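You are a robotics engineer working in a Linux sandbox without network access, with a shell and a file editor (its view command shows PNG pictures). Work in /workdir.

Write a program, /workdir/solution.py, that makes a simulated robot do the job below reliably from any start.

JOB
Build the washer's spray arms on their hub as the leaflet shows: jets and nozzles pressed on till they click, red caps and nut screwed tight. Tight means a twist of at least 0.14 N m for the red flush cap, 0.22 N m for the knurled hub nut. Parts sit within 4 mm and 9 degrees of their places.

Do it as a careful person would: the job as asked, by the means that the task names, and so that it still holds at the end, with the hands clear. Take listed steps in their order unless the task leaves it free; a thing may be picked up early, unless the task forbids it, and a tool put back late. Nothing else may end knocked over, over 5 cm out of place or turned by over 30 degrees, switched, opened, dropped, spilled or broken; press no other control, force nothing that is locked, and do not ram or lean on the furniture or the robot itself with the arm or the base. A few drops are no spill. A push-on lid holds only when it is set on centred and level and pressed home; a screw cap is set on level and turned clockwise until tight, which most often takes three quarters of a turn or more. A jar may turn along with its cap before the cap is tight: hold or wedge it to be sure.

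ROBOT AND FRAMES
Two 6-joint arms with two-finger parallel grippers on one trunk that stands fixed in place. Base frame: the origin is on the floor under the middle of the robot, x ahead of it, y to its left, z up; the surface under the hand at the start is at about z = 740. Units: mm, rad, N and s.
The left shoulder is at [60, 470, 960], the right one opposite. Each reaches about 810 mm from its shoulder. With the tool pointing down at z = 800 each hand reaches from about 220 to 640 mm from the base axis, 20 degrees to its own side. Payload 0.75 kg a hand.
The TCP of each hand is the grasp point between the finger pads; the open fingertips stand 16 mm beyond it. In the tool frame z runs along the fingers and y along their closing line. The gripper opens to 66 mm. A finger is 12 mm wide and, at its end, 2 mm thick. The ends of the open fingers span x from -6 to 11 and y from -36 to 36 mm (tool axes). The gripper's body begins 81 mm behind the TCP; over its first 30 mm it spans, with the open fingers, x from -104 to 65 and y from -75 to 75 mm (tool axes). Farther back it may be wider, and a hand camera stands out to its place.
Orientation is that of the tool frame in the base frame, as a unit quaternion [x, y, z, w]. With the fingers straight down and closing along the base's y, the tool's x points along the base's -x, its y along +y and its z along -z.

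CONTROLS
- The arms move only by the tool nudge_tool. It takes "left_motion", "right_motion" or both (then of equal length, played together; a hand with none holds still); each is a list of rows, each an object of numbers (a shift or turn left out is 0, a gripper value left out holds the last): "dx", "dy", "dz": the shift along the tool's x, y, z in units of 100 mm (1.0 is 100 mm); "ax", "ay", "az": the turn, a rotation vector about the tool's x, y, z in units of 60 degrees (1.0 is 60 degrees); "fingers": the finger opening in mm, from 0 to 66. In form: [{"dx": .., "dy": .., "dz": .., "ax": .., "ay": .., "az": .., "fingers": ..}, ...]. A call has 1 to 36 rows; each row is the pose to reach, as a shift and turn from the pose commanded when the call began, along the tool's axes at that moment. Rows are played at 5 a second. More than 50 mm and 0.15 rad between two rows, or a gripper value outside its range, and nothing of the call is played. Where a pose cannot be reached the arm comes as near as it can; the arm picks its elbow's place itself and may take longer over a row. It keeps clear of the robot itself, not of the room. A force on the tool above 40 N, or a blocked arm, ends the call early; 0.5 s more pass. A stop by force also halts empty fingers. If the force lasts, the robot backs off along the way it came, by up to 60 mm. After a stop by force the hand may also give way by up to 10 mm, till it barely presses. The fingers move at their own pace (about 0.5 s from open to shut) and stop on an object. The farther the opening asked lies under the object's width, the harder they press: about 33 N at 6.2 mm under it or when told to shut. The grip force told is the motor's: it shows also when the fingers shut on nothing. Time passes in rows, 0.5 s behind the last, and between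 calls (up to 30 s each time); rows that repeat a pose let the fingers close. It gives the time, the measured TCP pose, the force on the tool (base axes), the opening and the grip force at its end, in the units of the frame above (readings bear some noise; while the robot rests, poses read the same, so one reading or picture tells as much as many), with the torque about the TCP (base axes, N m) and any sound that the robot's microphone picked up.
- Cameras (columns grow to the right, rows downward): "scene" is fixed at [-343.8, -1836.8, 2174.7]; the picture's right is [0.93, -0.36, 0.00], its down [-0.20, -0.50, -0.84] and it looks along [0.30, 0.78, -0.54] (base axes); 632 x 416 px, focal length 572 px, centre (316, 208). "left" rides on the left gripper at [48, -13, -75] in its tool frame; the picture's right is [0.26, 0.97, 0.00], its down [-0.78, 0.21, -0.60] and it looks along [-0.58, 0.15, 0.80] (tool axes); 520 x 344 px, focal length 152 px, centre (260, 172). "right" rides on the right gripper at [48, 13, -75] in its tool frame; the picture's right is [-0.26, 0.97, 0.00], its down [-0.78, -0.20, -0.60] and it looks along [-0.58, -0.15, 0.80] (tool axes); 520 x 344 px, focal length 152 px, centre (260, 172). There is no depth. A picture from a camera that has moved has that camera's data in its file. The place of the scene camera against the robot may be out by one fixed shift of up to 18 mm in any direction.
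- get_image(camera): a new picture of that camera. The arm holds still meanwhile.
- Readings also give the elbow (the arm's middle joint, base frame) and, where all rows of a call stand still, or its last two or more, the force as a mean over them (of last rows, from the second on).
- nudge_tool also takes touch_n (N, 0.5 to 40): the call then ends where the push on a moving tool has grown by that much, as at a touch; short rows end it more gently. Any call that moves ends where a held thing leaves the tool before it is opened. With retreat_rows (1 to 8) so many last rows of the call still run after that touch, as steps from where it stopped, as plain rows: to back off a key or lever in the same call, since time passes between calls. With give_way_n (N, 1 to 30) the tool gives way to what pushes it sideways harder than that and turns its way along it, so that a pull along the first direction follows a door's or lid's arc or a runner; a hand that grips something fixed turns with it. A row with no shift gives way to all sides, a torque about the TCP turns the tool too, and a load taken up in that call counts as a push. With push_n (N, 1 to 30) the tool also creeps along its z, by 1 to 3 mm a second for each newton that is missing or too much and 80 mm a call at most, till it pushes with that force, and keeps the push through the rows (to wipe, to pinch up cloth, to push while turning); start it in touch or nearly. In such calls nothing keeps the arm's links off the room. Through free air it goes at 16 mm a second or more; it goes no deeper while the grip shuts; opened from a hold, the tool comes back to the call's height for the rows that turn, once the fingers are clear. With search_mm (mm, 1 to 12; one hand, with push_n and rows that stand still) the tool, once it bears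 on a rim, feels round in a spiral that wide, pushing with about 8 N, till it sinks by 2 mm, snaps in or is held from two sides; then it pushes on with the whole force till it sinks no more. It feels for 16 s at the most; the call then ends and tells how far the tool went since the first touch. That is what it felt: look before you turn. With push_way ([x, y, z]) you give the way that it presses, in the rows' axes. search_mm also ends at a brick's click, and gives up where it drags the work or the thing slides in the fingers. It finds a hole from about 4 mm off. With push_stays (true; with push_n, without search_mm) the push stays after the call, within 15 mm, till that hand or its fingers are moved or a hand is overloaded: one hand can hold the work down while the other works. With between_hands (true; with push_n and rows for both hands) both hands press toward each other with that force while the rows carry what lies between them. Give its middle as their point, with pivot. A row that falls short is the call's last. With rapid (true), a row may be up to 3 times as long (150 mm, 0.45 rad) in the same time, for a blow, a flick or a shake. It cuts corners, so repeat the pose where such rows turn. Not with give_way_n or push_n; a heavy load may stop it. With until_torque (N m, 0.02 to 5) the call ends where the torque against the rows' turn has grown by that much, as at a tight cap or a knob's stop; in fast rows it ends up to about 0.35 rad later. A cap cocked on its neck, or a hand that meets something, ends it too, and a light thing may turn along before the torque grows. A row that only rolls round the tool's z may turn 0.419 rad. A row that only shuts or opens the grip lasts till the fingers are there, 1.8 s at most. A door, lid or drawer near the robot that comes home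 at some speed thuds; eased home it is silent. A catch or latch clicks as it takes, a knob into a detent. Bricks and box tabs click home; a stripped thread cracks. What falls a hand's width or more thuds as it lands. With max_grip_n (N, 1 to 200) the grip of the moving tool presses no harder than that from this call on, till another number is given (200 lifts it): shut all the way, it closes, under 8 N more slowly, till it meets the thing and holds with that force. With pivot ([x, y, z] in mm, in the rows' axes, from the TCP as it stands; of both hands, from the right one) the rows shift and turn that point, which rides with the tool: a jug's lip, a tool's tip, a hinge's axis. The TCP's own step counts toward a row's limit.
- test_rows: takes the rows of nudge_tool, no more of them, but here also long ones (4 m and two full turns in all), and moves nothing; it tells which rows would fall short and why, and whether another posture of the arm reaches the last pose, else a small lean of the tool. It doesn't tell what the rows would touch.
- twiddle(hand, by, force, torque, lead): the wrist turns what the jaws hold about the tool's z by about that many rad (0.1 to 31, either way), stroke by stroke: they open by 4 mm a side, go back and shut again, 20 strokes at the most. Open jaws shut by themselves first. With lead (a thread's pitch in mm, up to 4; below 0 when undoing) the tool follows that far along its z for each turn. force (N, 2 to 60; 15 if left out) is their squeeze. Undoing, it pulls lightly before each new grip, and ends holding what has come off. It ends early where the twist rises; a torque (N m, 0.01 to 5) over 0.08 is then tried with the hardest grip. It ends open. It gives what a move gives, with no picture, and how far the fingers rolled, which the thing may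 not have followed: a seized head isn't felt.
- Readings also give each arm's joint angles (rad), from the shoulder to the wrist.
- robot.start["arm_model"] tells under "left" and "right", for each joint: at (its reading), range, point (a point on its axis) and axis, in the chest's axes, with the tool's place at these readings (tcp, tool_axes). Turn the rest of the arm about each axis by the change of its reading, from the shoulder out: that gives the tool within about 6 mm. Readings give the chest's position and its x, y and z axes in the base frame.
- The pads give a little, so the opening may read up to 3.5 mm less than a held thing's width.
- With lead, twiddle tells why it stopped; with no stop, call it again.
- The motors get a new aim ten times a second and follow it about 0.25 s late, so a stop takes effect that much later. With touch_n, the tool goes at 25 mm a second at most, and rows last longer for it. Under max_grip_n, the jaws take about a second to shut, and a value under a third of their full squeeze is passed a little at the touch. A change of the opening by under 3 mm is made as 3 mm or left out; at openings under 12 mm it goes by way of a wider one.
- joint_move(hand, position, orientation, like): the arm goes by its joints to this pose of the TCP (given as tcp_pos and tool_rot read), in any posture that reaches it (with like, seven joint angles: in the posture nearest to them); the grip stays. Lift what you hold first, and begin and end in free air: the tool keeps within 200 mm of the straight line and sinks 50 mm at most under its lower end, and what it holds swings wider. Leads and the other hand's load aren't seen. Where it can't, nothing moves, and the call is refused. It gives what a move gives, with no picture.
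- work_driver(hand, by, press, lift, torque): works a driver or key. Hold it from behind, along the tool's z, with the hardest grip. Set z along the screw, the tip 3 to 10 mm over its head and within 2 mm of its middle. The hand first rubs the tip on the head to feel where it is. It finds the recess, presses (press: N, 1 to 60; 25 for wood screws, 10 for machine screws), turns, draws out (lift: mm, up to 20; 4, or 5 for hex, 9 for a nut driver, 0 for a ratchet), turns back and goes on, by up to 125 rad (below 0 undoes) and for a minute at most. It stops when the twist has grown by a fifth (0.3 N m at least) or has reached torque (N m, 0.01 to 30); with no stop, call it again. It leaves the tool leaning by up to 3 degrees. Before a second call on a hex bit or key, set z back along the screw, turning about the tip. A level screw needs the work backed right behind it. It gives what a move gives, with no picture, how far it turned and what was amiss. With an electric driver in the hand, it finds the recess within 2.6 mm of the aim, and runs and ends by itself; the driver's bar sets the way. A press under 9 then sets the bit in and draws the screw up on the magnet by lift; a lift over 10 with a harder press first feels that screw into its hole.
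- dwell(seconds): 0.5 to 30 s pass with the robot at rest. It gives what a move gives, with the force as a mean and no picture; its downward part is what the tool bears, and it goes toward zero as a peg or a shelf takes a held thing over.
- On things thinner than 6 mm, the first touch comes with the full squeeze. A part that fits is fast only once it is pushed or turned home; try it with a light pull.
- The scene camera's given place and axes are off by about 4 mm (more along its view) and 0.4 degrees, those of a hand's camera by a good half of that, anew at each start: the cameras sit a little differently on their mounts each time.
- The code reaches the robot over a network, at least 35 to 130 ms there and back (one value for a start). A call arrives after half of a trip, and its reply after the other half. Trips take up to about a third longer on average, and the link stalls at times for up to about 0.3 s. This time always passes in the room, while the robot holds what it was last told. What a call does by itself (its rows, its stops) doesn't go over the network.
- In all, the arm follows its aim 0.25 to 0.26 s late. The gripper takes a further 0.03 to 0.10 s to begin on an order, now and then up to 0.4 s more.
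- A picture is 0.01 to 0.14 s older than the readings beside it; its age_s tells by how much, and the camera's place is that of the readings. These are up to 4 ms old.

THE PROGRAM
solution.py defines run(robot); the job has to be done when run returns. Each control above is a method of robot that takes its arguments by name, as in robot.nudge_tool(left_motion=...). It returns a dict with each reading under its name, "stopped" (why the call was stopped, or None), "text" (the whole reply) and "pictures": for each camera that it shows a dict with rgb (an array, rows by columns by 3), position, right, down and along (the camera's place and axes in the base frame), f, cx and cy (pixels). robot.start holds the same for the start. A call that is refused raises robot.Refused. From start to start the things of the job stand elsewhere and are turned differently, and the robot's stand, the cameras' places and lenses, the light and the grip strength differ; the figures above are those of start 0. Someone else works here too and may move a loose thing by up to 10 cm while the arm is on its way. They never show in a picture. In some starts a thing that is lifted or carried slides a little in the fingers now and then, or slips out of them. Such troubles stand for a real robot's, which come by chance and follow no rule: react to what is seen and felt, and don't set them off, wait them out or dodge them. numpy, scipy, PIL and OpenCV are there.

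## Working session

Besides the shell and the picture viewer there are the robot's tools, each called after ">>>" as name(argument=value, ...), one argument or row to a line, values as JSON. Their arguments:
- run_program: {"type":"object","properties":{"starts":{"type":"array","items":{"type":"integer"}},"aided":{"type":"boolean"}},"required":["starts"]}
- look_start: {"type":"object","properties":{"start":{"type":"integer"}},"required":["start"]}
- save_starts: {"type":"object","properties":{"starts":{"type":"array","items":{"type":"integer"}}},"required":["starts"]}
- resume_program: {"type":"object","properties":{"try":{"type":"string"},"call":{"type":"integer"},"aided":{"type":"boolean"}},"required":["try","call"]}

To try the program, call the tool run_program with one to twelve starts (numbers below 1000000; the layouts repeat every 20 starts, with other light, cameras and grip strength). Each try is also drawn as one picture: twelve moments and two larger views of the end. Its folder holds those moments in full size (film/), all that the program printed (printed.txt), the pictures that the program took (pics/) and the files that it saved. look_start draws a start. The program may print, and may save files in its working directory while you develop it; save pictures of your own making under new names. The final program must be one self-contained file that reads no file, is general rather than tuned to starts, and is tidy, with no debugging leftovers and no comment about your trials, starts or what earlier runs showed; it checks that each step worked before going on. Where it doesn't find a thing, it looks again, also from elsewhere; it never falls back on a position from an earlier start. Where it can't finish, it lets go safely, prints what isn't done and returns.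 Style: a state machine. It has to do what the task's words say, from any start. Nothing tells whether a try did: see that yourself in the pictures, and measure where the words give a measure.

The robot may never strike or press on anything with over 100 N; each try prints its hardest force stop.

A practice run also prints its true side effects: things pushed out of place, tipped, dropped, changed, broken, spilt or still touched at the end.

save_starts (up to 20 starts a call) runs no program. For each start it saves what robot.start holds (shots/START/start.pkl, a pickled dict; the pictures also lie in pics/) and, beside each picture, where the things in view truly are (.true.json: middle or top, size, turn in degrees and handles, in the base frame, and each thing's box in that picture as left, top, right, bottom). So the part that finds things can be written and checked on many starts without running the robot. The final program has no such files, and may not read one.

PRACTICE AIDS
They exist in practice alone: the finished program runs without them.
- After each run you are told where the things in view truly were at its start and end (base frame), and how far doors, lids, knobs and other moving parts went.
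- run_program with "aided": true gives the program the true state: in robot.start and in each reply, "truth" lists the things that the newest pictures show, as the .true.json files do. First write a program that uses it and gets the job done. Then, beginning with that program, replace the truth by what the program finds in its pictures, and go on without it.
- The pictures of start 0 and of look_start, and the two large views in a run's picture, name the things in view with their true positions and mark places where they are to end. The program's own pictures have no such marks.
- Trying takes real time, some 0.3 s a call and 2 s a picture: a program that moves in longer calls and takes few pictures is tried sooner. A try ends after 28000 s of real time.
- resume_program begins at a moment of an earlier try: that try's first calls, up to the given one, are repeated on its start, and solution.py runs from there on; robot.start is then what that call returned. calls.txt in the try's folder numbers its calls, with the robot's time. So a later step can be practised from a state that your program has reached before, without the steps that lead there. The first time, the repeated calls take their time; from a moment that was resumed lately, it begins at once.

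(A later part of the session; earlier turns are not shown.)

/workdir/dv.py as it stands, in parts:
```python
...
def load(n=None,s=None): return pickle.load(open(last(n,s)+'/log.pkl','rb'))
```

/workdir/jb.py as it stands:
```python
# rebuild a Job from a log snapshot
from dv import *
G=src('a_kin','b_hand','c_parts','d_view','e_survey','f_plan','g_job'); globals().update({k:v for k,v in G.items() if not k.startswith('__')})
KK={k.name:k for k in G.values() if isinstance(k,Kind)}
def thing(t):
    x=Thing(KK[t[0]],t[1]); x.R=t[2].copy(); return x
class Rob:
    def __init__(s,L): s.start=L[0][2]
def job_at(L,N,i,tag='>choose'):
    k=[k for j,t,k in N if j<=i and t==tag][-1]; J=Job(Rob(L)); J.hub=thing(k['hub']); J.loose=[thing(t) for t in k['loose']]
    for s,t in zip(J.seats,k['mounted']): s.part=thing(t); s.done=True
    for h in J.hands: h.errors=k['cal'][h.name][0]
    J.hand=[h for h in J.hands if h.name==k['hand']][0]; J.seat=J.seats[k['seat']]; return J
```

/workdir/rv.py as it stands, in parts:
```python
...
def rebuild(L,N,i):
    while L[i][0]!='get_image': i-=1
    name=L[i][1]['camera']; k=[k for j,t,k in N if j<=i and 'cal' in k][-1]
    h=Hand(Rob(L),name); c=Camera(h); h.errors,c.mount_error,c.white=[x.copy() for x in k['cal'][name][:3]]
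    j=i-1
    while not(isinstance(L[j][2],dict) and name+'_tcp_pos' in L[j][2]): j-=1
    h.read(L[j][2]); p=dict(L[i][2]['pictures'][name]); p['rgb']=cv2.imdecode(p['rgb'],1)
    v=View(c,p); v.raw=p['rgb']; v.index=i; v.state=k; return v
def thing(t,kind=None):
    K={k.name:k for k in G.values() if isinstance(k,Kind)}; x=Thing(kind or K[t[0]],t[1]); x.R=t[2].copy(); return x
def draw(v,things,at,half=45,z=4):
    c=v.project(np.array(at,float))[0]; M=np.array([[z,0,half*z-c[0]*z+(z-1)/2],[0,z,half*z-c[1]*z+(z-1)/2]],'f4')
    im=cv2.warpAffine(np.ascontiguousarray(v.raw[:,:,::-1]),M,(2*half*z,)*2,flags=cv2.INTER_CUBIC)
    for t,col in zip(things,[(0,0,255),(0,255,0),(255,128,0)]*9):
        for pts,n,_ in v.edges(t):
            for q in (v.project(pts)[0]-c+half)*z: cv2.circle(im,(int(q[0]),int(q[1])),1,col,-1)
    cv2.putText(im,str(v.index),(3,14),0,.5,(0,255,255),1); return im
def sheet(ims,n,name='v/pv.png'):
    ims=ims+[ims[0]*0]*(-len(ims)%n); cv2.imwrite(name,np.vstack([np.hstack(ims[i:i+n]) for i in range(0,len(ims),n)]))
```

```bash
cd /workdir && cat src/a_kin.py && cat rv.py ev.py lv.py tr.py && ls runs | tail -20
```

```text
import functools
import itertools
import math
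from typing import NamedTuple

import cv2
import numpy as np
from scipy.linalg import block_diag
from scipy.spatial.transform import Rotation

TABLE = 740.0
UP = np.array([0.0, 0.0, 1.0])
rad = math.radians


# ---------------------------------------------------------------- arm model

UPPER_ARM = np.array([59.55, 0.0, 300.0])
FOREARM = 300.0
WRIST_TO_TCP = 199.8


def rot_x(a):
    c, s = math.cos(a), math.sin(a)
    return np.array([[1, 0, 0], [0, c, -s], [0, s, c]])


def rot_y(a):
    c, s = math.cos(a), math.sin(a)
    return np.array([[c, 0, s], [0, 1, 0], [-s, 0, c]])


def rot_z(a):
    c, s = math.cos(a), math.sin(a)
    return np.array([[c, -s, 0], [s, c, 0], [0, 0, 1]])


def from_rotvec(v):
    return cv2.Rodrigues(np.asarray(v, float))[0]


def to_rotvec(R):
    return Rotation.from_matrix(R).as_rotvec()


def wrap(angle, period=2 * math.pi):
    return (angle + period / 2) % period - period / 2


def norm(v):
    return float(np.linalg.norm(v))


def tool_axes(yaw, tilt):
    """Fingers down, then swung up by tilt toward the heading yaw; the jaws close level."""
    return rot_z(yaw) @ rot_y(math.pi - tilt)


def yaw_tilt(R):
    yaw = math.atan2(-R[0, 1], R[1, 1])
    return yaw, math.atan2(R[0, 2] * math.cos(yaw) + R[1, 2] * math.sin(yaw), -R[2, 2])


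def shoulder(side):
    return np.array([60.0, 470.0 * side, 960.0])


def chain(side, q):
    """The TCP's pose, and each joint's axis with a point on it."""
    R0 = rot_z(-side * q[0])
    R1 = R0 @ rot_y(q[1])
    R2 = R1 @ rot_y(q[2])
    R3 = R2 @ rot_z(-side * q[3])
    R = R3 @ rot_y(q[4]) @ rot_z(-side * q[5])
    base = shoulder(side)
    elbow = base + R1 @ UPPER_ARM
    wrist = elbow + R2[:, 2] * FOREARM
    axes = np.array([-side * UP, R0[:, 1], R0[:, 1], -side * R2[:, 2], R3[:, 1], -side * R[:, 2]])
    return wrist + R[:, 2] * WRIST_TO_TCP, R, axes, np.array([base, base, elbow, wrist, wrist, wrist])


def forward(side, q):
    return chain(side, q)[:2]


def inverse(side, p, R, roll=0.0):
    """Joint angles for a pose, elbow up and forearm rolled nearest to roll; None out of reach."""
    w = p - R[:, 2] * WRIST_TO_TCP - shoulder(side)
    upper, bend = norm(UPPER_ARM), math.atan2(UPPER_ARM[0], UPPER_ARM[2])
    c = (w @ w - upper ** 2 - FOREARM ** 2) / (2 * upper * FOREARM)
    if abs(c) > 1:
        return None
    e, heading = math.acos(c), math.atan2(w[1], w[0])
    q1 = (math.atan2(math.hypot(w[0], w[1]), w[2]) - bend
          - math.atan2(FOREARM * math.sin(e), upper + FOREARM * math.cos(e)))
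    M = (rot_z(heading) @ rot_y(q1 + e + bend)).T @ R
    q3 = roll + wrap(-side * math.atan2(M[1, 2], M[0, 2]) - roll, math.pi)
    M = rot_z(side * q3) @ M
    return np.array([-side * heading, q1, e + bend, q3, math.atan2(M[0, 2], M[2, 2]),
                     -side * math.atan2(M[1, 0], M[1, 1])])


def jacobian(side, q, point=None):
    """Rows 0-2: mm that a point of the tool moves per rad; rows 3-5: the tool's turn."""
    p, _, axes, points = chain(side, q)
    return np.vstack([np.cross(axes, (p if point is None else point) - points).T, axes.T])


def gravity_torque(side, q):
    _, R, axes, points = chain(side, q)
    torque = np.zeros(6)
    for last, kg, centre in ((1, 0.8, (points[1] + points[2]) / 2), (2, 0.8, (points[2] + points[3]) / 2),
                             (5, 1.0, points[3] + 80 * R[:, 2])):
        arm = (centre - points[:last + 1]) / 1000
        torque[:last + 1] += 9.81 * kg * (axes[:last + 1, 1] * arm[:, 0] - axes[:last + 1, 0] * arm[:, 1])
    return torque


def fit_angles(side, q, p, R, lever):
    """Sharpens the coarse joint readings by a finer reading of the tool's pose."""
    p0, R0 = forward(side, q)
    J = jacobian(side, q) * np.array([1, 1, 1, lever, lever, lever])[:, None]
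    miss = np.r_[p - p0, to_rotvec(R @ R0.T) * lever]
    return q + np.linalg.solve(J.T @ J + 60.0 ** 2 * np.eye(6), J.T @ miss)
# rebuild views from a log
from dv import *
G=src('a_kin','b_hand','c_parts','d_view','e_survey','f_plan'); globals().update({k:v for k,v in G.items() if not k.startswith('__')})
class Rob:
    def __init__(s,L): s.start=L[0][2]
def rebuild(L,N,i):
    while L[i][0]!='get_image': i-=1
    name=L[i][1]['camera']; k=[k for j,t,k in N if j<=i and 'cal' in k][-1]
    h=Hand(Rob(L),name); c=Camera(h); h.errors,c.mount_error,c.white=[x.copy() for x in k['cal'][name][:3]]
    j=i-1
    while not(isinstance(L[j][2],dict) and name+'_tcp_pos' in L[j][2]): j-=1
    h.read(L[j][2]); p=dict(L[i][2]['pictures'][name]); p['rgb']=cv2.imdecode(p['rgb'],1)
    v=View(c,p); v.raw=p['rgb']; v.index=i; v.state=k; return v
def thing(t,kind=None):
    K={k.name:k for k in G.values() if isinstance(k,Kind)}; x=Thing(kind or K[t[0]],t[1]); x.R=t[2].copy(); return x
def draw(v,things,at,half=45,z=4):
    c=v.project(np.array(at,float))[0]; M=np.array([[z,0,half*z-c[0]*z+(z-1)/2],[0,z,half*z-c[1]*z+(z-1)/2]],'f4')
    im=cv2.warpAffine(np.ascontiguousarray(v.raw[:,:,::-1]),M,(2*half*z,)*2,flags=cv2.INTER_CUBIC)
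    for t,col in zip(things,[(0,0,255),(0,255,0),(255,128,0)]*9):
        for pts,n,_ in v.edges(t):
            for q in (v.project(pts)[0]-c+half)*z: cv2.circle(im,(int(q[0]),int(q[1])),1,col,-1)
    cv2.putText(im,str(v.index),(3,14),0,.5,(0,255,255),1); return im
def sheet(ims,n,name='v/pv.png'):
    ims=ims+[ims[0]*0]*(-len(ims)%n); cv2.imwrite(name,np.vstack([np.hstack(ims[i:i+n]) for i in range(0,len(ims),n)]))
from jb import *
CASES=pickle.load(open('v/cases.pkl','rb'))
def mkview(d):
    h=Hand.__new__(Hand); h.name=d['hand']; h.side=1 if h.name=='left' else -1; h.errors=d['errors']; h.q=d['q']
    c=Camera.__new__(Camera); c.hand=h; c.mount,c.mount_axes,c.mount_error,c.white=d['mount']
    v=View.__new__(View); v.camera,v.hand,v.opening,v.q,v.focal,v.centre=c,h,d['opening'],d['q'],d['f'],d['c']
    v.raw=cv2.imdecode(d['raw'],1); v.rgb=cv2.GaussianBlur(v.raw.astype('f4'),(0,0),0.6); v.wobble=np.zeros(6); v.place(); v.mask_fingers(); return v
def fit_held(v,kind,hp,hR,sd=(1.2,0.5,2.0,0.015,0.05,0.015)):
    tcp,R=v.tool; part=Thing(kind,tcp+R@hp); part.R=R@hR; ax=block_diag(R,R)
    adjust([v],[part],(6,4,3,2,1.5),[ax@np.diag(np.array(sd)**2)@ax.T],[WOBBLE*1e-4]); return part
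def report(name,rows):
    X=np.array(rows); out=name.ljust(14)
    for kk in range(3):
        x=X[X[:,0]==kk,1:]; out+=' %s m%s sd%s >2:%d/%d'%('bry'[kk],np.array2string(x.mean(0),precision=1,separator=',').replace(' ',''),np.array2string(x.std(0),precision=2,separator=',').replace(' ',''),(np.hypot(x[:,0],x[:,1])>2).sum(),len(x))
    print(out,flush=True)
def err(c,e):
    f=np.array([np.cos(c['heading']),np.sin(c['heading']),0]); s=np.cross(UP,f)*(1 if c['views'][0]['hand']=='left' else -1)
    return ('bry'.index(c['kind'][0]),e@f,e@s,e[2])
# look pictures before set_on calls: lv.py run start:call...
from rv import *
ims=[]
for sc in sys.argv[2:]:
    s,c=map(int,sc.split(':')); L,N=load(int(sys.argv[1]),s)
    looks=[(i,k) for i,t,k in N if t=='<look_at_load' and i<=c][-2:]
    for i,k in looks:
        v=rebuild(L,N,i); A=[a for j,t,a in N if t=='adjust' and j==i]; arm=thing(A[-1]['after'][0]); held=thing(A[0]['after'][0]); v.mask(held.at(held.kind.hull))
        pl=[k for j,t,k in N if t=='>set_on' and j>=c][0]['place'][1]
        ims.append(draw(v,[arm],pl+[0,0,10],half=60,z=3))
sheet(ims,4)
# trace: tr.py run start [from_call to_call] [-d drives] [-a adjusts]
from dv import *
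from scipy.spatial.transform import Rotation as Rot
a=[x for x in sys.argv[1:] if not x.startswith('-')]; fl=''.join(x for x in sys.argv[1:] if x.startswith('-'))
L,N=load(int(a[0]),int(a[1])); lo=int(a[2]) if len(a)>2 else 0; hi=int(a[3]) if len(a)>3 else 10**9
def tm(i):
    while not isinstance(L[i][2],dict) or 'time_s' not in L[i][2]: i-=1
    return L[i][2]['time_s']
f=lambda v,n=1:'['+' '.join('%.*f'%(n,x) for x in v)+']'
rv=lambda R:f(np.degrees(Rot.from_matrix(R).as_rotvec()))
hold=None
TOP='survey choose fetch put_down line_up slide_on press start_thread tighten search recover finish inspect check set_on set_aside take_up square_up stand_up'.split()
for i,tag,k in N:
    if 'hold' in k: hold=k['hold']
    if not lo<=i<=hi: continue
    if tag=='drive':
        if 'd' in fl:
            p,R=k['pose']; g,Rg=k['goal']
            print('   %d drive'%i,k['hand'][0],'at',f(p+(R@hold[0] if hold else 0)),'miss',f(p-g),rv(R@Rg.T),'F',f(k['force'],0),'T',f(k['torque'],2),'op %.1f'%k['opening'],'' if k['push'] is None else 'push %.0f'%np.linalg.norm(k['push']),L[i][2].get('heard','') if isinstance(L[i][2],dict) else L[i][2])
    elif tag=='adjust':
        if 'a' in fl:
            for b,c in zip(k['before'],k['after']): print('   %d adj'%i,c[0],f(c[1]),'moved',f(c[1]-b[1]),rv(c[2]@b[2].T),'m %.2f'%c[3])
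    elif tag[0]=='!': print(i,'%.0fs'%tm(i),tag,k['error'][:150])
    elif tag[0]=='>' and (tag[1:] in TOP or 's' in fl):
        if tag=='>choose' and 's' not in fl: continue
        m=k['move']
        print(i,'%.0fs'%tm(i),tag,k['args'] and f(k['args']) or '',k['hand'][0],'seat',k['seat'],*([k['part'][0],f(k['part'][1]),'cost %.1f %s tilt %.0f pick %.0f place'%(m[0],m[1],np.degrees(m[2]),np.degrees(m[3])),f(m[4][1]),'%.0f'%np.degrees(m[5])] if tag=='>fetch' else []))
    elif tag=='<look_at_load' and 'a' in fl: print('   %d hold'%i,f(k['hold'][0]),rv(k['hold'][1]))
028_start1
028_start3
028_start5
029_start0
029_start1
029_start10
029_start15
029_start2
029_start5
029_start6
029_start9
030_start6
031_start0
031_start1
031_start10
031_start15
031_start2
031_start5
031_start6
031_start9
```

```bash
cd /workdir && sed -n 296,325p src/g_job.py && cat jb.py pr.py ld.py tt.py dv.py && ls runs/031_start15 && cat runs/031_start15/printed.txt
```

```text
    def look_at_load(self):
        """Takes a picture, reads from it how the part sits in the fingers, and blanks the part out."""
        if not self.holds_on():
            raise Setback("it has left the fingers")
        view, hold = self.shoot(), self.hold
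        tcp, R = view.tool
        axes = block_diag(R, R)
        doubt = axes @ np.diag(np.array([1.2, 0.5, 2.0, 0.015, 0.05, 0.015]) ** 2) @ axes.T
        fits = []
        for slid in (0, 4, 8, 12, 16):
            part = Thing(hold.kind, tcp)
            part.p, part.R = hold.part_pose(tcp - UP * slid, R)
            adjust([view], [part], (6, 4, 3, 2, 1.5), [doubt], [WOBBLE * 1e-4])
            fits.append((part.match - 0.1 * (slid > 0), part))
            if part.match > 0.8:
                break
        part = max(fits, key=lambda fit: fit[0])[1]
        hold.seen = part.match > (0.4 if hold.kind.long else 0.55)
        if hold.seen:
            hold.p, hold.R = R.T @ (part.p - tcp), R.T @ part.R
        view.mask(part.at(hold.kind.hull))
        return view

    def set_aside(self):
        """Finds room on the bench for the part in the hand."""
        hold, blocks = self.hold, self.obstacles(self.part)
        places = sorted(self.free_places(self.part), key=lambda place: self.wrist_reach(hold.hand, place) - 3 * place.match)
        self.move = cheapest(Move(cost, hold, heading, place, heading)
                             for place in places[:30] for cost, heading in [hold.best_heading(place, blocks)])
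# rebuild a Job from a log snapshot
from dv import *
G=src('a_kin','b_hand','c_parts','d_view','e_survey','f_plan','g_job'); globals().update({k:v for k,v in G.items() if not k.startswith('__')})
KK={k.name:k for k in G.values() if isinstance(k,Kind)}
def thing(t):
    x=Thing(KK[t[0]],t[1]); x.R=t[2].copy(); return x
class Rob:
    def __init__(s,L): s.start=L[0][2]
def job_at(L,N,i,tag='>choose'):
    k=[k for j,t,k in N if j<=i and t==tag][-1]; J=Job(Rob(L)); J.hub=thing(k['hub']); J.loose=[thing(t) for t in k['loose']]
    for s,t in zip(J.seats,k['mounted']): s.part=thing(t); s.done=True
    for h in J.hands: h.errors=k['cal'][h.name][0]
    J.hand=[h for h in J.hands if h.name==k['hand']][0]; J.seat=J.seats[k['seat']]; return J
# presses: pr.py run start...
from dv import *
for s in sys.argv[2:]:
    L,N=load(int(sys.argv[1]),int(s)); cur=None
    for i,tag,k in N:
        if tag=='>set_on':
            cur=[]; hold=k['hold']; place=k['place'][1]; hub=k['hub'][1]; h=k['hand']; u=(place-hub)*[1,1,0]; r=np.linalg.norm(u); u/=r; v=np.cross([0,0,1],u)
            tip=min((np.array(x)-hold[0])@hold[1][:,2] for x in [(8.6,0,16),(-1,0,16)])
            head='%s:%d %s %s r%.0f t%.0f g%.0f tip%.0f|'%(s,i,k['part'][0][0],h[0],r,np.degrees(hold[2]),next(L[j][2][h+'_finger_force'] for j in range(i,0,-1) if isinstance(L[j][2],dict) and h+'_finger_force' in L[j][2]),tip)
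        elif tag=='drive' and cur is not None:
            p,R=k['pose']; d=p+R@hold[0]-place; heard=L[i][2].get('heard','') if isinstance(L[i][2],dict) else ''
            if k['push'] is None and not any('N' in c for c in cur): cur=cur[-1:]+['(%.1f,%.1f,%.1f)'%(d@u,d@v,d[2])]
            elif k['push'] is not None:
                n=np.linalg.norm(k['push'])
                if n<5 and cur[-1][:2]=='4N': cur.pop()
                cur.append('%.0fN%.1f%s'%(n,d[2],'*' if heard else '')); last_d=d
        elif cur is not None and tag in('>level_arm','!press','!set_on'): print(head,' '.join(cur),'end(%.1f,%.1f)'%(last_d@u,last_d@v),'FAIL'*(tag[0]=='!')); cur=None
# landings with truth: ld.py run kindletter start...
from dv import *
rows=[]
for s in sys.argv[3:]:
    L,N=load(int(sys.argv[1]),int(s))
    for n,(i,tag,k) in enumerate(N):
        if tag=='>set_on' and k['part'][0][0] in sys.argv[2]:
            j,_,kl=[x for x in N[:n] if x[1]=='<look_at_load'][-1]
            T=L[j][2].get('truth',[]); nm='wash' if k['seat']<9 else 'rinse'
            p,R=kl['pose']; est=p+R@kl['hold'][0]; hub=k['hub'][1]; pl=k['place'][1]
            arm=[t for t in T if nm in t['name']]
            held=sorted([t for t in T if k['part'][0].split()[-1] in t['name']],key=lambda t:np.linalg.norm(t['centre']-est-[0,0,8]))
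            if not arm or not held: continue
            ok=next(t for _,t,_ in N[n+1:] if t in('!set_on','!press','>level_arm'))
            u=(pl-hub)*[1,1,0]; r=np.linalg.norm(u); u/=r; v=np.cross([0,0,1],u); r0=min((50,90,95,130,152),key=lambda x:abs(x-r))
            a=np.radians(arm[0]['yaw']); d=np.array([np.cos(a),np.sin(a),0]); d*=np.sign(d@u); peg=np.array(arm[0]['centre'])+r0*d
            e=(pl-est)-(peg-np.array(held[0]['centre']))
            p,R=k['pose']; m=p+R@k['hold'][0]-pl
            rows.append((r0*np.sign(u[0]+u[1]),e@u,e@v,m@u,m@v,ok[0]=='!'))
            if ok[0]=='!' or '-v' in sys.argv[2]: print(s,i,k['hand'][0],'r%d'%rows[-1][0],'vision(%.1f,%.1f) hand(%.1f,%.1f) sum(%.1f,%.1f)'%(e@u,e@v,m@u,m@v,(e+m)@u,(e+m)@v),'yaw',(arm[0]['yaw']+45)%90-45,'tilts',arm[0]['tilt'],held[0]['tilt'],ok)
rows=np.array(rows)
for r in sorted(set(rows[:,0])):
    x=rows[rows[:,0]==r]; print('r%4d n%2d fail%2d'%(r,len(x),x[:,5].sum()),'mean',x[:,1:5].mean(0).round(1),'sd',x[:,1:5].std(0).round(1))
# truth of a named thing at picture calls: tt.py run start name call...
from dv import *
L,N=load(int(sys.argv[1]),int(sys.argv[2]))
for c in map(int,sys.argv[4:]):
    while L[c][0]!='get_image': c-=1
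    for t in L[c][2].get('truth',[]):
        if sys.argv[3] in t['name']: print(c,t['name'],t['centre'],'yaw',t['yaw'],'tilt',t['tilt'],t['foot_top_z'])
import sys,pickle,glob,time
from mont import mont
def src(*names):
    G={}
    for n in names: exec(compile(open(f'/workdir/src/{n}.py').read(),n,'exec'),G)
    return G
import numpy as np, cv2
np.set_printoptions(precision=2, suppress=True, linewidth=170)
def last(n=None,s=None):
    return sorted(glob.glob('/workdir/runs/%s_start%s'%('%03d'%n if n else '*','*' if s is None else s)))[-1]
def load(n=None,s=None): return pickle.load(open(last(n,s)+'/log.pkl','rb'))
calls.txt
film
film.png
log.pkl
pics
printed.txt
solution.py
hub nut: no hand can bring it to its place
hub nut: no hand can bring it to its place
hub nut: no hand can bring it to its place
hub nut: no hand can bring it to its place
hub nut: no hand can bring it to its place
hub nut: no hand can bring it to its place
Not done: hub nut
```

```bash
cd /workdir && python3 tr.py 31 15 | tail -40; python3 tr.py 31 6 | tail -30; python3 tr.py 31 10 | tail -30
```

```text
817 1419s >fetch  r seat 14 yellow nozzle [521.4 -221.7 740.0] cost 1.1 right tilt 12 pick 43 place [434.8 4.6 845.0] 52
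826 1432s >line_up  r seat 14
833 1444s >set_on  r seat 14
836 1449s >press  r seat 14
843 1459s >check  r seat 14
844 1459s >fetch  r seat 15 yellow nozzle [404.3 -35.2 740.0] cost 1.7 right tilt 24 pick 82 place [394.8 4.8 845.0] 55
853 1472s >line_up  r seat 15
858 1479s >set_on  r seat 15
861 1484s >press  r seat 15
867 1492s >check  r seat 15
868 1492s >fetch  r seat 16 white ring [432.6 343.1 740.0] cost 4.9 left tilt 44 pick -19 place [524.8 7.5 845.0] 0
878 1514s >line_up  l seat 16
883 1525s >slide_on  l seat 16
888 1534s >fetch  l seat 17 hub nut [625.2 -291.0 740.0] cost 2.0 right tilt 35 pick -12 place [524.8 7.5 854.0] 46
893 1550s >search  r seat 17
899 1561s !choose Setback('no hand can bring it to its place')
899 1561s >recover  r seat 17
902 1565s >search  r seat 17
908 1577s >fetch  r seat 17 hub nut [564.2 226.9 740.0] cost 2.1 left tilt 24 pick -71 place [524.8 7.5 854.0] -45
911 1590s >search  l seat 17
917 1602s !choose Setback('no hand can bring it to its place')
917 1602s >recover  l seat 17
920 1607s >search  l seat 17
926 1618s !choose Setback('no hand can bring it to its place')
926 1618s >recover  l seat 17
929 1623s >search  l seat 17
935 1634s >fetch  l seat 17 hub nut [568.1 209.8 740.0] cost 2.3 left tilt 35 pick -72 place [524.8 7.5 854.0] -45
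937 1640s >search  l seat 17
943 1652s !choose Setback('no hand can bring it to its place')
943 1652s >recover  l seat 17
946 1656s >search  l seat 17
952 1668s !choose Setback('no hand can bring it to its place')
952 1668s >recover  l seat 17
955 1672s >search  l seat 17
961 1684s >fetch  l seat 17 hub nut [557.1 198.9 740.0] cost 3.0 left tilt 24 pick -109 place [524.8 7.5 854.0] -45
963 1687s >search  l seat 17
969 1701s !choose Setback('no hand can bring it to its place')
969 1701s >recover  l seat 17
972 1706s >search  l seat 17
972 1706s >finish  l seat 17
969 1599s >take_up [1.4] r seat 17
969 1599s >tighten  r seat 17
973 1605s !tighten Setback('it is not seen between the fingers')
973 1605s >recover  r seat 17
976 1608s >search  r seat 17
980 1615s >take_up [13.7] r seat 17
980 1615s >fetch  r seat 17 hub nut [516.3 -48.1 867.7] cost 3.6 right tilt 24 pick 43 place [520.0 -44.0 854.0] 43
982 1618s >search  r seat 17
986 1623s >take_up [12.8] r seat 17
986 1623s >fetch  r seat 17 hub nut [516.4 -47.5 866.8] cost 3.3 right tilt 24 pick 43 place [520.0 -44.0 854.0] 43
988 1626s >search  r seat 17
992 1631s >take_up [12.5] r seat 17
992 1631s >fetch  r seat 17 hub nut [516.5 -47.5 866.5] cost 3.4 right tilt 24 pick 43 place [520.0 -44.0 854.0] 43
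994 1635s >search  r seat 17
998 1640s >take_up [3.2] r seat 17
998 1640s >tighten  r seat 17
1002 1646s !tighten Setback('it is not seen between the fingers')
1002 1646s >recover  r seat 17
1005 1650s >search  r seat 17
1009 1656s >take_up [2.4] r seat 17
1009 1656s >tighten  r seat 17
1027 1682s !tighten Setback('it is not seen between the fingers')
1027 1682s >recover  r seat 17
1030 1686s >search  r seat 17
1034 1692s >take_up [0.5] r seat 17
1034 1692s >tighten  r seat 17
1050 1715s !tighten Setback('it is not seen between the fingers')
1050 1715s >recover  r seat 17
1053 1719s >search  r seat 17
1053 1719s >finish  r seat 17
1060 1768s >recover  r seat 17
1063 1772s >search  r seat 17
1073 1788s >fetch  r seat 17 hub nut [500.4 -371.2 740.0] cost 4.1 right tilt 24 pick 138 place [469.6 -198.7 854.0] 34
1075 1796s >search  r seat 17
1081 1809s >fetch  r seat 17 hub nut [361.8 -287.3 740.0] cost 0.7 right tilt 12 pick 61 place [469.6 -198.7 854.0] 34
1090 1822s >line_up  r seat 17
1095 1830s >slide_on  r seat 17
1101 1838s >tighten  r seat 17
1117 1862s !tighten Setback('it is not seen between the fingers')
1117 1862s >recover  r seat 17
1120 1865s >search  r seat 17
1124 1872s >take_up [2.2] r seat 17
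1124 1872s >tighten  r seat 17
1126 1876s !straddle Setback('it is not on its seat')
1126 1876s !tighten Setback('it is not on its seat')
1126 1876s >recover  r seat 17
1129 1880s >search  r seat 17
1133 1885s >take_up [2.6] r seat 17
1133 1885s >tighten  r seat 17
1135 1888s !straddle Setback('it is not on its seat')
1135 1888s !tighten Setback('it is not on its seat')
1135 1888s >recover  r seat 17
1138 1892s >search  r seat 17
1142 1898s >take_up [-0.8] r seat 17
1142 1898s >tighten  r seat 17
1144 1900s !straddle Setback('it is not on its seat')
1144 1900s !tighten Setback('it is not on its seat')
1144 1900s >recover  r seat 17
1147 1904s >search  r seat 17
1147 1904s >finish  r seat 17
```

```bash
cd /workdir && python3 tr.py 31 15 888 899 -a; python3 tt.py 31 15 nut 893 899; cat > /tmp/n1.py <<'E'
import sys; sys.path.insert(0,'/workdir')
from rv import *
ims=[]
for s,calls in ((15,(893,)),(6,(973,1002,1027,1050)),(10,(1075,1117,1126))):
    L,N=load(31,s)
    for c in calls:
        v=rebuild(L,N,c); A=[a for j,t,a in N if t=='adjust' and j==v.index]
        T=[t for t in L[v.index][2]['truth'] if 'nut' in t['name']]
        print(s,c,v.index,A[-1]['before'][0][1],A[-1]['after'][0][1],A[-1]['after'][0][3],T and (T[0]['centre'],T[0]['tilt']))
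        t=thing(A[-1]['after'][0]); ims.append(draw(v,[t],t.p+[0,0,10],half=60,z=3))
sheet(ims,4)
E
python3 /tmp/n1.py
```

```text
888 1534s >fetch  l seat 17 hub nut [625.2 -291.0 740.0] cost 2.0 right tilt 35 pick -12 place [524.8 7.5 854.0] 46
   891 adj hub nut [625.3 -291.3 740.0] moved [0.0 -0.3 -0.0] [0.0 -0.0 -0.0] m 0.52
   893 adj hub nut [625.3 -291.2 739.9] moved [0.0 -0.6 -0.1] [0.0 -0.0 -0.0] m 0.46
893 1550s >search  r seat 17
   899 adj hub nut [513.9 -73.7 740.0] moved [0.6 -0.2 -0.0] [0.0 -0.0 -0.0] m 0.80
899 1561s !choose Setback('no hand can bring it to its place')
899 1561s >recover  r seat 17
893 knurled hub nut [618.0, -297.0, 748.0] yaw -27.0 tilt 0 [740.0, 757.0]
899 knurled hub nut [618.0, -297.0, 748.0] yaw -27.0 tilt 0 [740.0, 757.0]
15 893 893 [ 625.25 -290.6   739.97] [ 625.3  -291.24  739.9 ] 0.4636363636363636 ([618.0, -297.0, 748.0], 0)
6 973 973 [520.48 -45.31 861.5 ] [521.33 -44.53 861.26] 0.4423076923076923 []
6 1002 1002 [518.28 -46.54 861.5 ] [518.26 -47.46 861.95] 0.4909090909090909 []
6 1027 1027 [519.8  -45.8  861.17] [518.62 -45.13 861.18] 0.41818181818181815 []
6 1050 1050 [519.34 -45.78 860.83] [518.68 -45.79 860.86] 0.41509433962264153 []
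10 1075 1075 [ 508.4  -369.06  740.  ] [ 509.59 -369.41  739.94] 0.2830188679245283 []
10 1117 1117 [ 462.45 -199.62  861.22] [ 462.55 -199.15  861.21] 0.3442622950819672 []
10 1126 1126 [ 462.99 -200.32  861.22] [ 462.69 -199.61  860.99] 0.44642857142857145 []
```

View /workdir/v/pv.png

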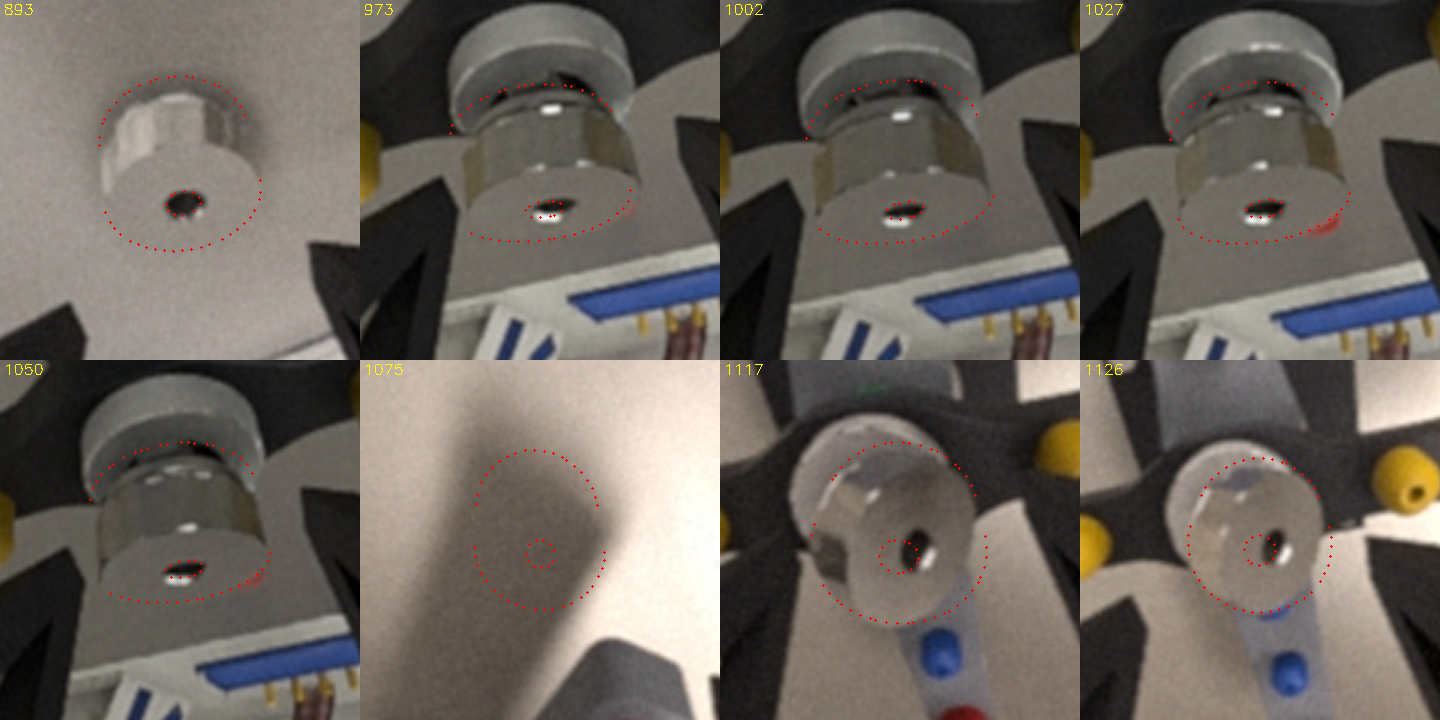

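```bash
cd /workdir && cat > /tmp/n2.py <<'E'
import sys; sys.path.insert(0,'/workdir')
from rv import *
ims=[]
for s in (1,5,6,10):
    L,N=load(31,s)
    seen=set()
    for j,t,a in N:
        if t=='adjust' and a['after'][0][0]=='hub nut' and len(a['views'])<3 and j not in seen:
            seen.add(j)
    seen=sorted(seen); print(s,seen)
    for c in seen[:6]:
        v=rebuild(L,N,c); A=[a for j,t,a in N if t=='adjust' and j==c and a['after'][0][0]=='hub nut']
        T=[t for t in L[v.index][2]['truth'] if 'nut' in t['name']]
        print(s,c,A[-1]['after'][0][1],'%.2f'%A[-1]['after'][0][3],T and (T[0]['centre'],T[0]['tilt']))
        t=thing(A[-1]['after'][0]); ims.append(draw(v,[t],t.p+[0,0,10],half=50,z=3))
sheet(ims,6)
E
python3 /tmp/n2.py
```

```text
1 [916, 918, 925, 927, 934, 936, 943, 945, 953, 955, 970, 985, 1001, 1016, 1031, 1047, 1062, 1077, 1092, 1107, 1122, 1137, 1152, 1167, 1182, 1197, 1211, 1220]
1 916 [306.26  95.06 739.8 ] 0.71 ([307.0, 94.0, 748.0], 0)
1 918 [306.54  96.18 739.24] 0.67 ([307.0, 94.0, 748.0], 0)
1 925 [421.78  55.32 899.11] 0.35 ([424.0, 50.0, 920.0], 0)
1 927 [376.14 330.51 747.93] 0.15 ([378.0, 327.0, 773.0], 0)
1 934 [373.33 332.18 739.88] 0.74 ([374.0, 330.0, 748.0], 0)
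1 936 [373.28 331.91 739.45] 0.74 ([374.0, 330.0, 748.0], 0)
5 [1005, 1022, 1030, 1038, 1046, 1054, 1062, 1070, 1078, 1086, 1094, 1102, 1110, 1118, 1126, 1134, 1142, 1150, 1158, 1166, 1174, 1182, 1190, 1198, 1206, 1214, 1222, 1230, 1238, 1246, 1254, 1262, 1270, 1278, 1286, 1294, 1302, 1310, 1318, 1326, 1334, 1342, 1350, 1358, 1366, 1374, 1382, 1390, 1398, 1406, 1414, 1422, 1430, 1438, 1446, 1454, 1462, 1470, 1478, 1486, 1494, 1502, 1510, 1518, 1526, 1534, 1542, 1550, 1558, 1566, 1568, 1576, 1578, 1586, 1588, 1601, 1614, 1627, 1639, 1652, 1666, 1680, 1693, 1706, 1719, 1732, 1745, 1758, 1771, 1784, 1791, 1793, 1800, 1802, 1804, 1818, 1825, 1827, 1829, 1841, 1848, 1850, 1852, 1866, 1880, 1893, 1906, 1919, 1932, 1943, 1953]
5 1005 [ 412.43 -170.38  739.92] 0.31 []
5 1022 [ 476.49 -265.68  740.  ] 0.04 []
5 1030 [ 412.18 -170.83  739.94] 0.38 []
5 1038 [ 412.53 -170.34  739.97] 0.35 []
5 1046 [ 411.08 -169.21  739.93] 0.29 []
5 1054 [ 412.6  -170.54  739.95] 0.45 []
6 [138, 146, 148, 155, 929, 931, 939, 941, 951, 953, 960, 962, 969, 971, 973, 980, 982, 986, 988, 992, 994, 998, 1000, 1002, 1009, 1011, 1013, 1027, 1034, 1036, 1038, 1050]
6 138 [ 484.87 -180.39  739.97] 0.39 ([485.0, -185.0, 748.0], 0)
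6 146 [ 485.85 -180.26  739.97] 0.55 ([485.0, -185.0, 748.0], 0)
6 148 [ 485.26 -180.53  739.58] 0.61 ([485.0, -185.0, 748.0], 0)
6 155 [ 333.88 -125.04  746.43] 0.12 ([335.0, -129.0, 773.0], 0)
6 929 [ 331.53 -128.49  739.83] 0.85 []
6 931 [ 331.62 -128.15  739.26] 0.75 ([333.0, -132.0, 748.0], 0)
10 [959, 961, 970, 972, 980, 987, 996, 1005, 1013, 1021, 1029, 1031, 1039, 1041, 1048, 1050, 1058, 1060, 1067, 1075, 1083, 1085, 1092, 1094, 1103, 1105, 1117, 1124, 1126, 1133, 1135, 1142, 1144]
10 959 [ 302.58 -163.34  739.92] 0.67 ([305.0, -166.0, 748.0], 0)
10 961 [ 302.74 -163.41  739.61] 0.77 ([305.0, -166.0, 748.0], 0)
10 970 [ 469.82 -200.41  894.17] 0.35 []
10 972 [ 467.72 -201.26  864.54] 0.25 []
10 980 [ 468.73 -205.17  861.44] 0.47 []
10 987 [ 472.   -202.42  875.7 ] 0.30 ([340.0, -413.0, 748.0], 0)
```

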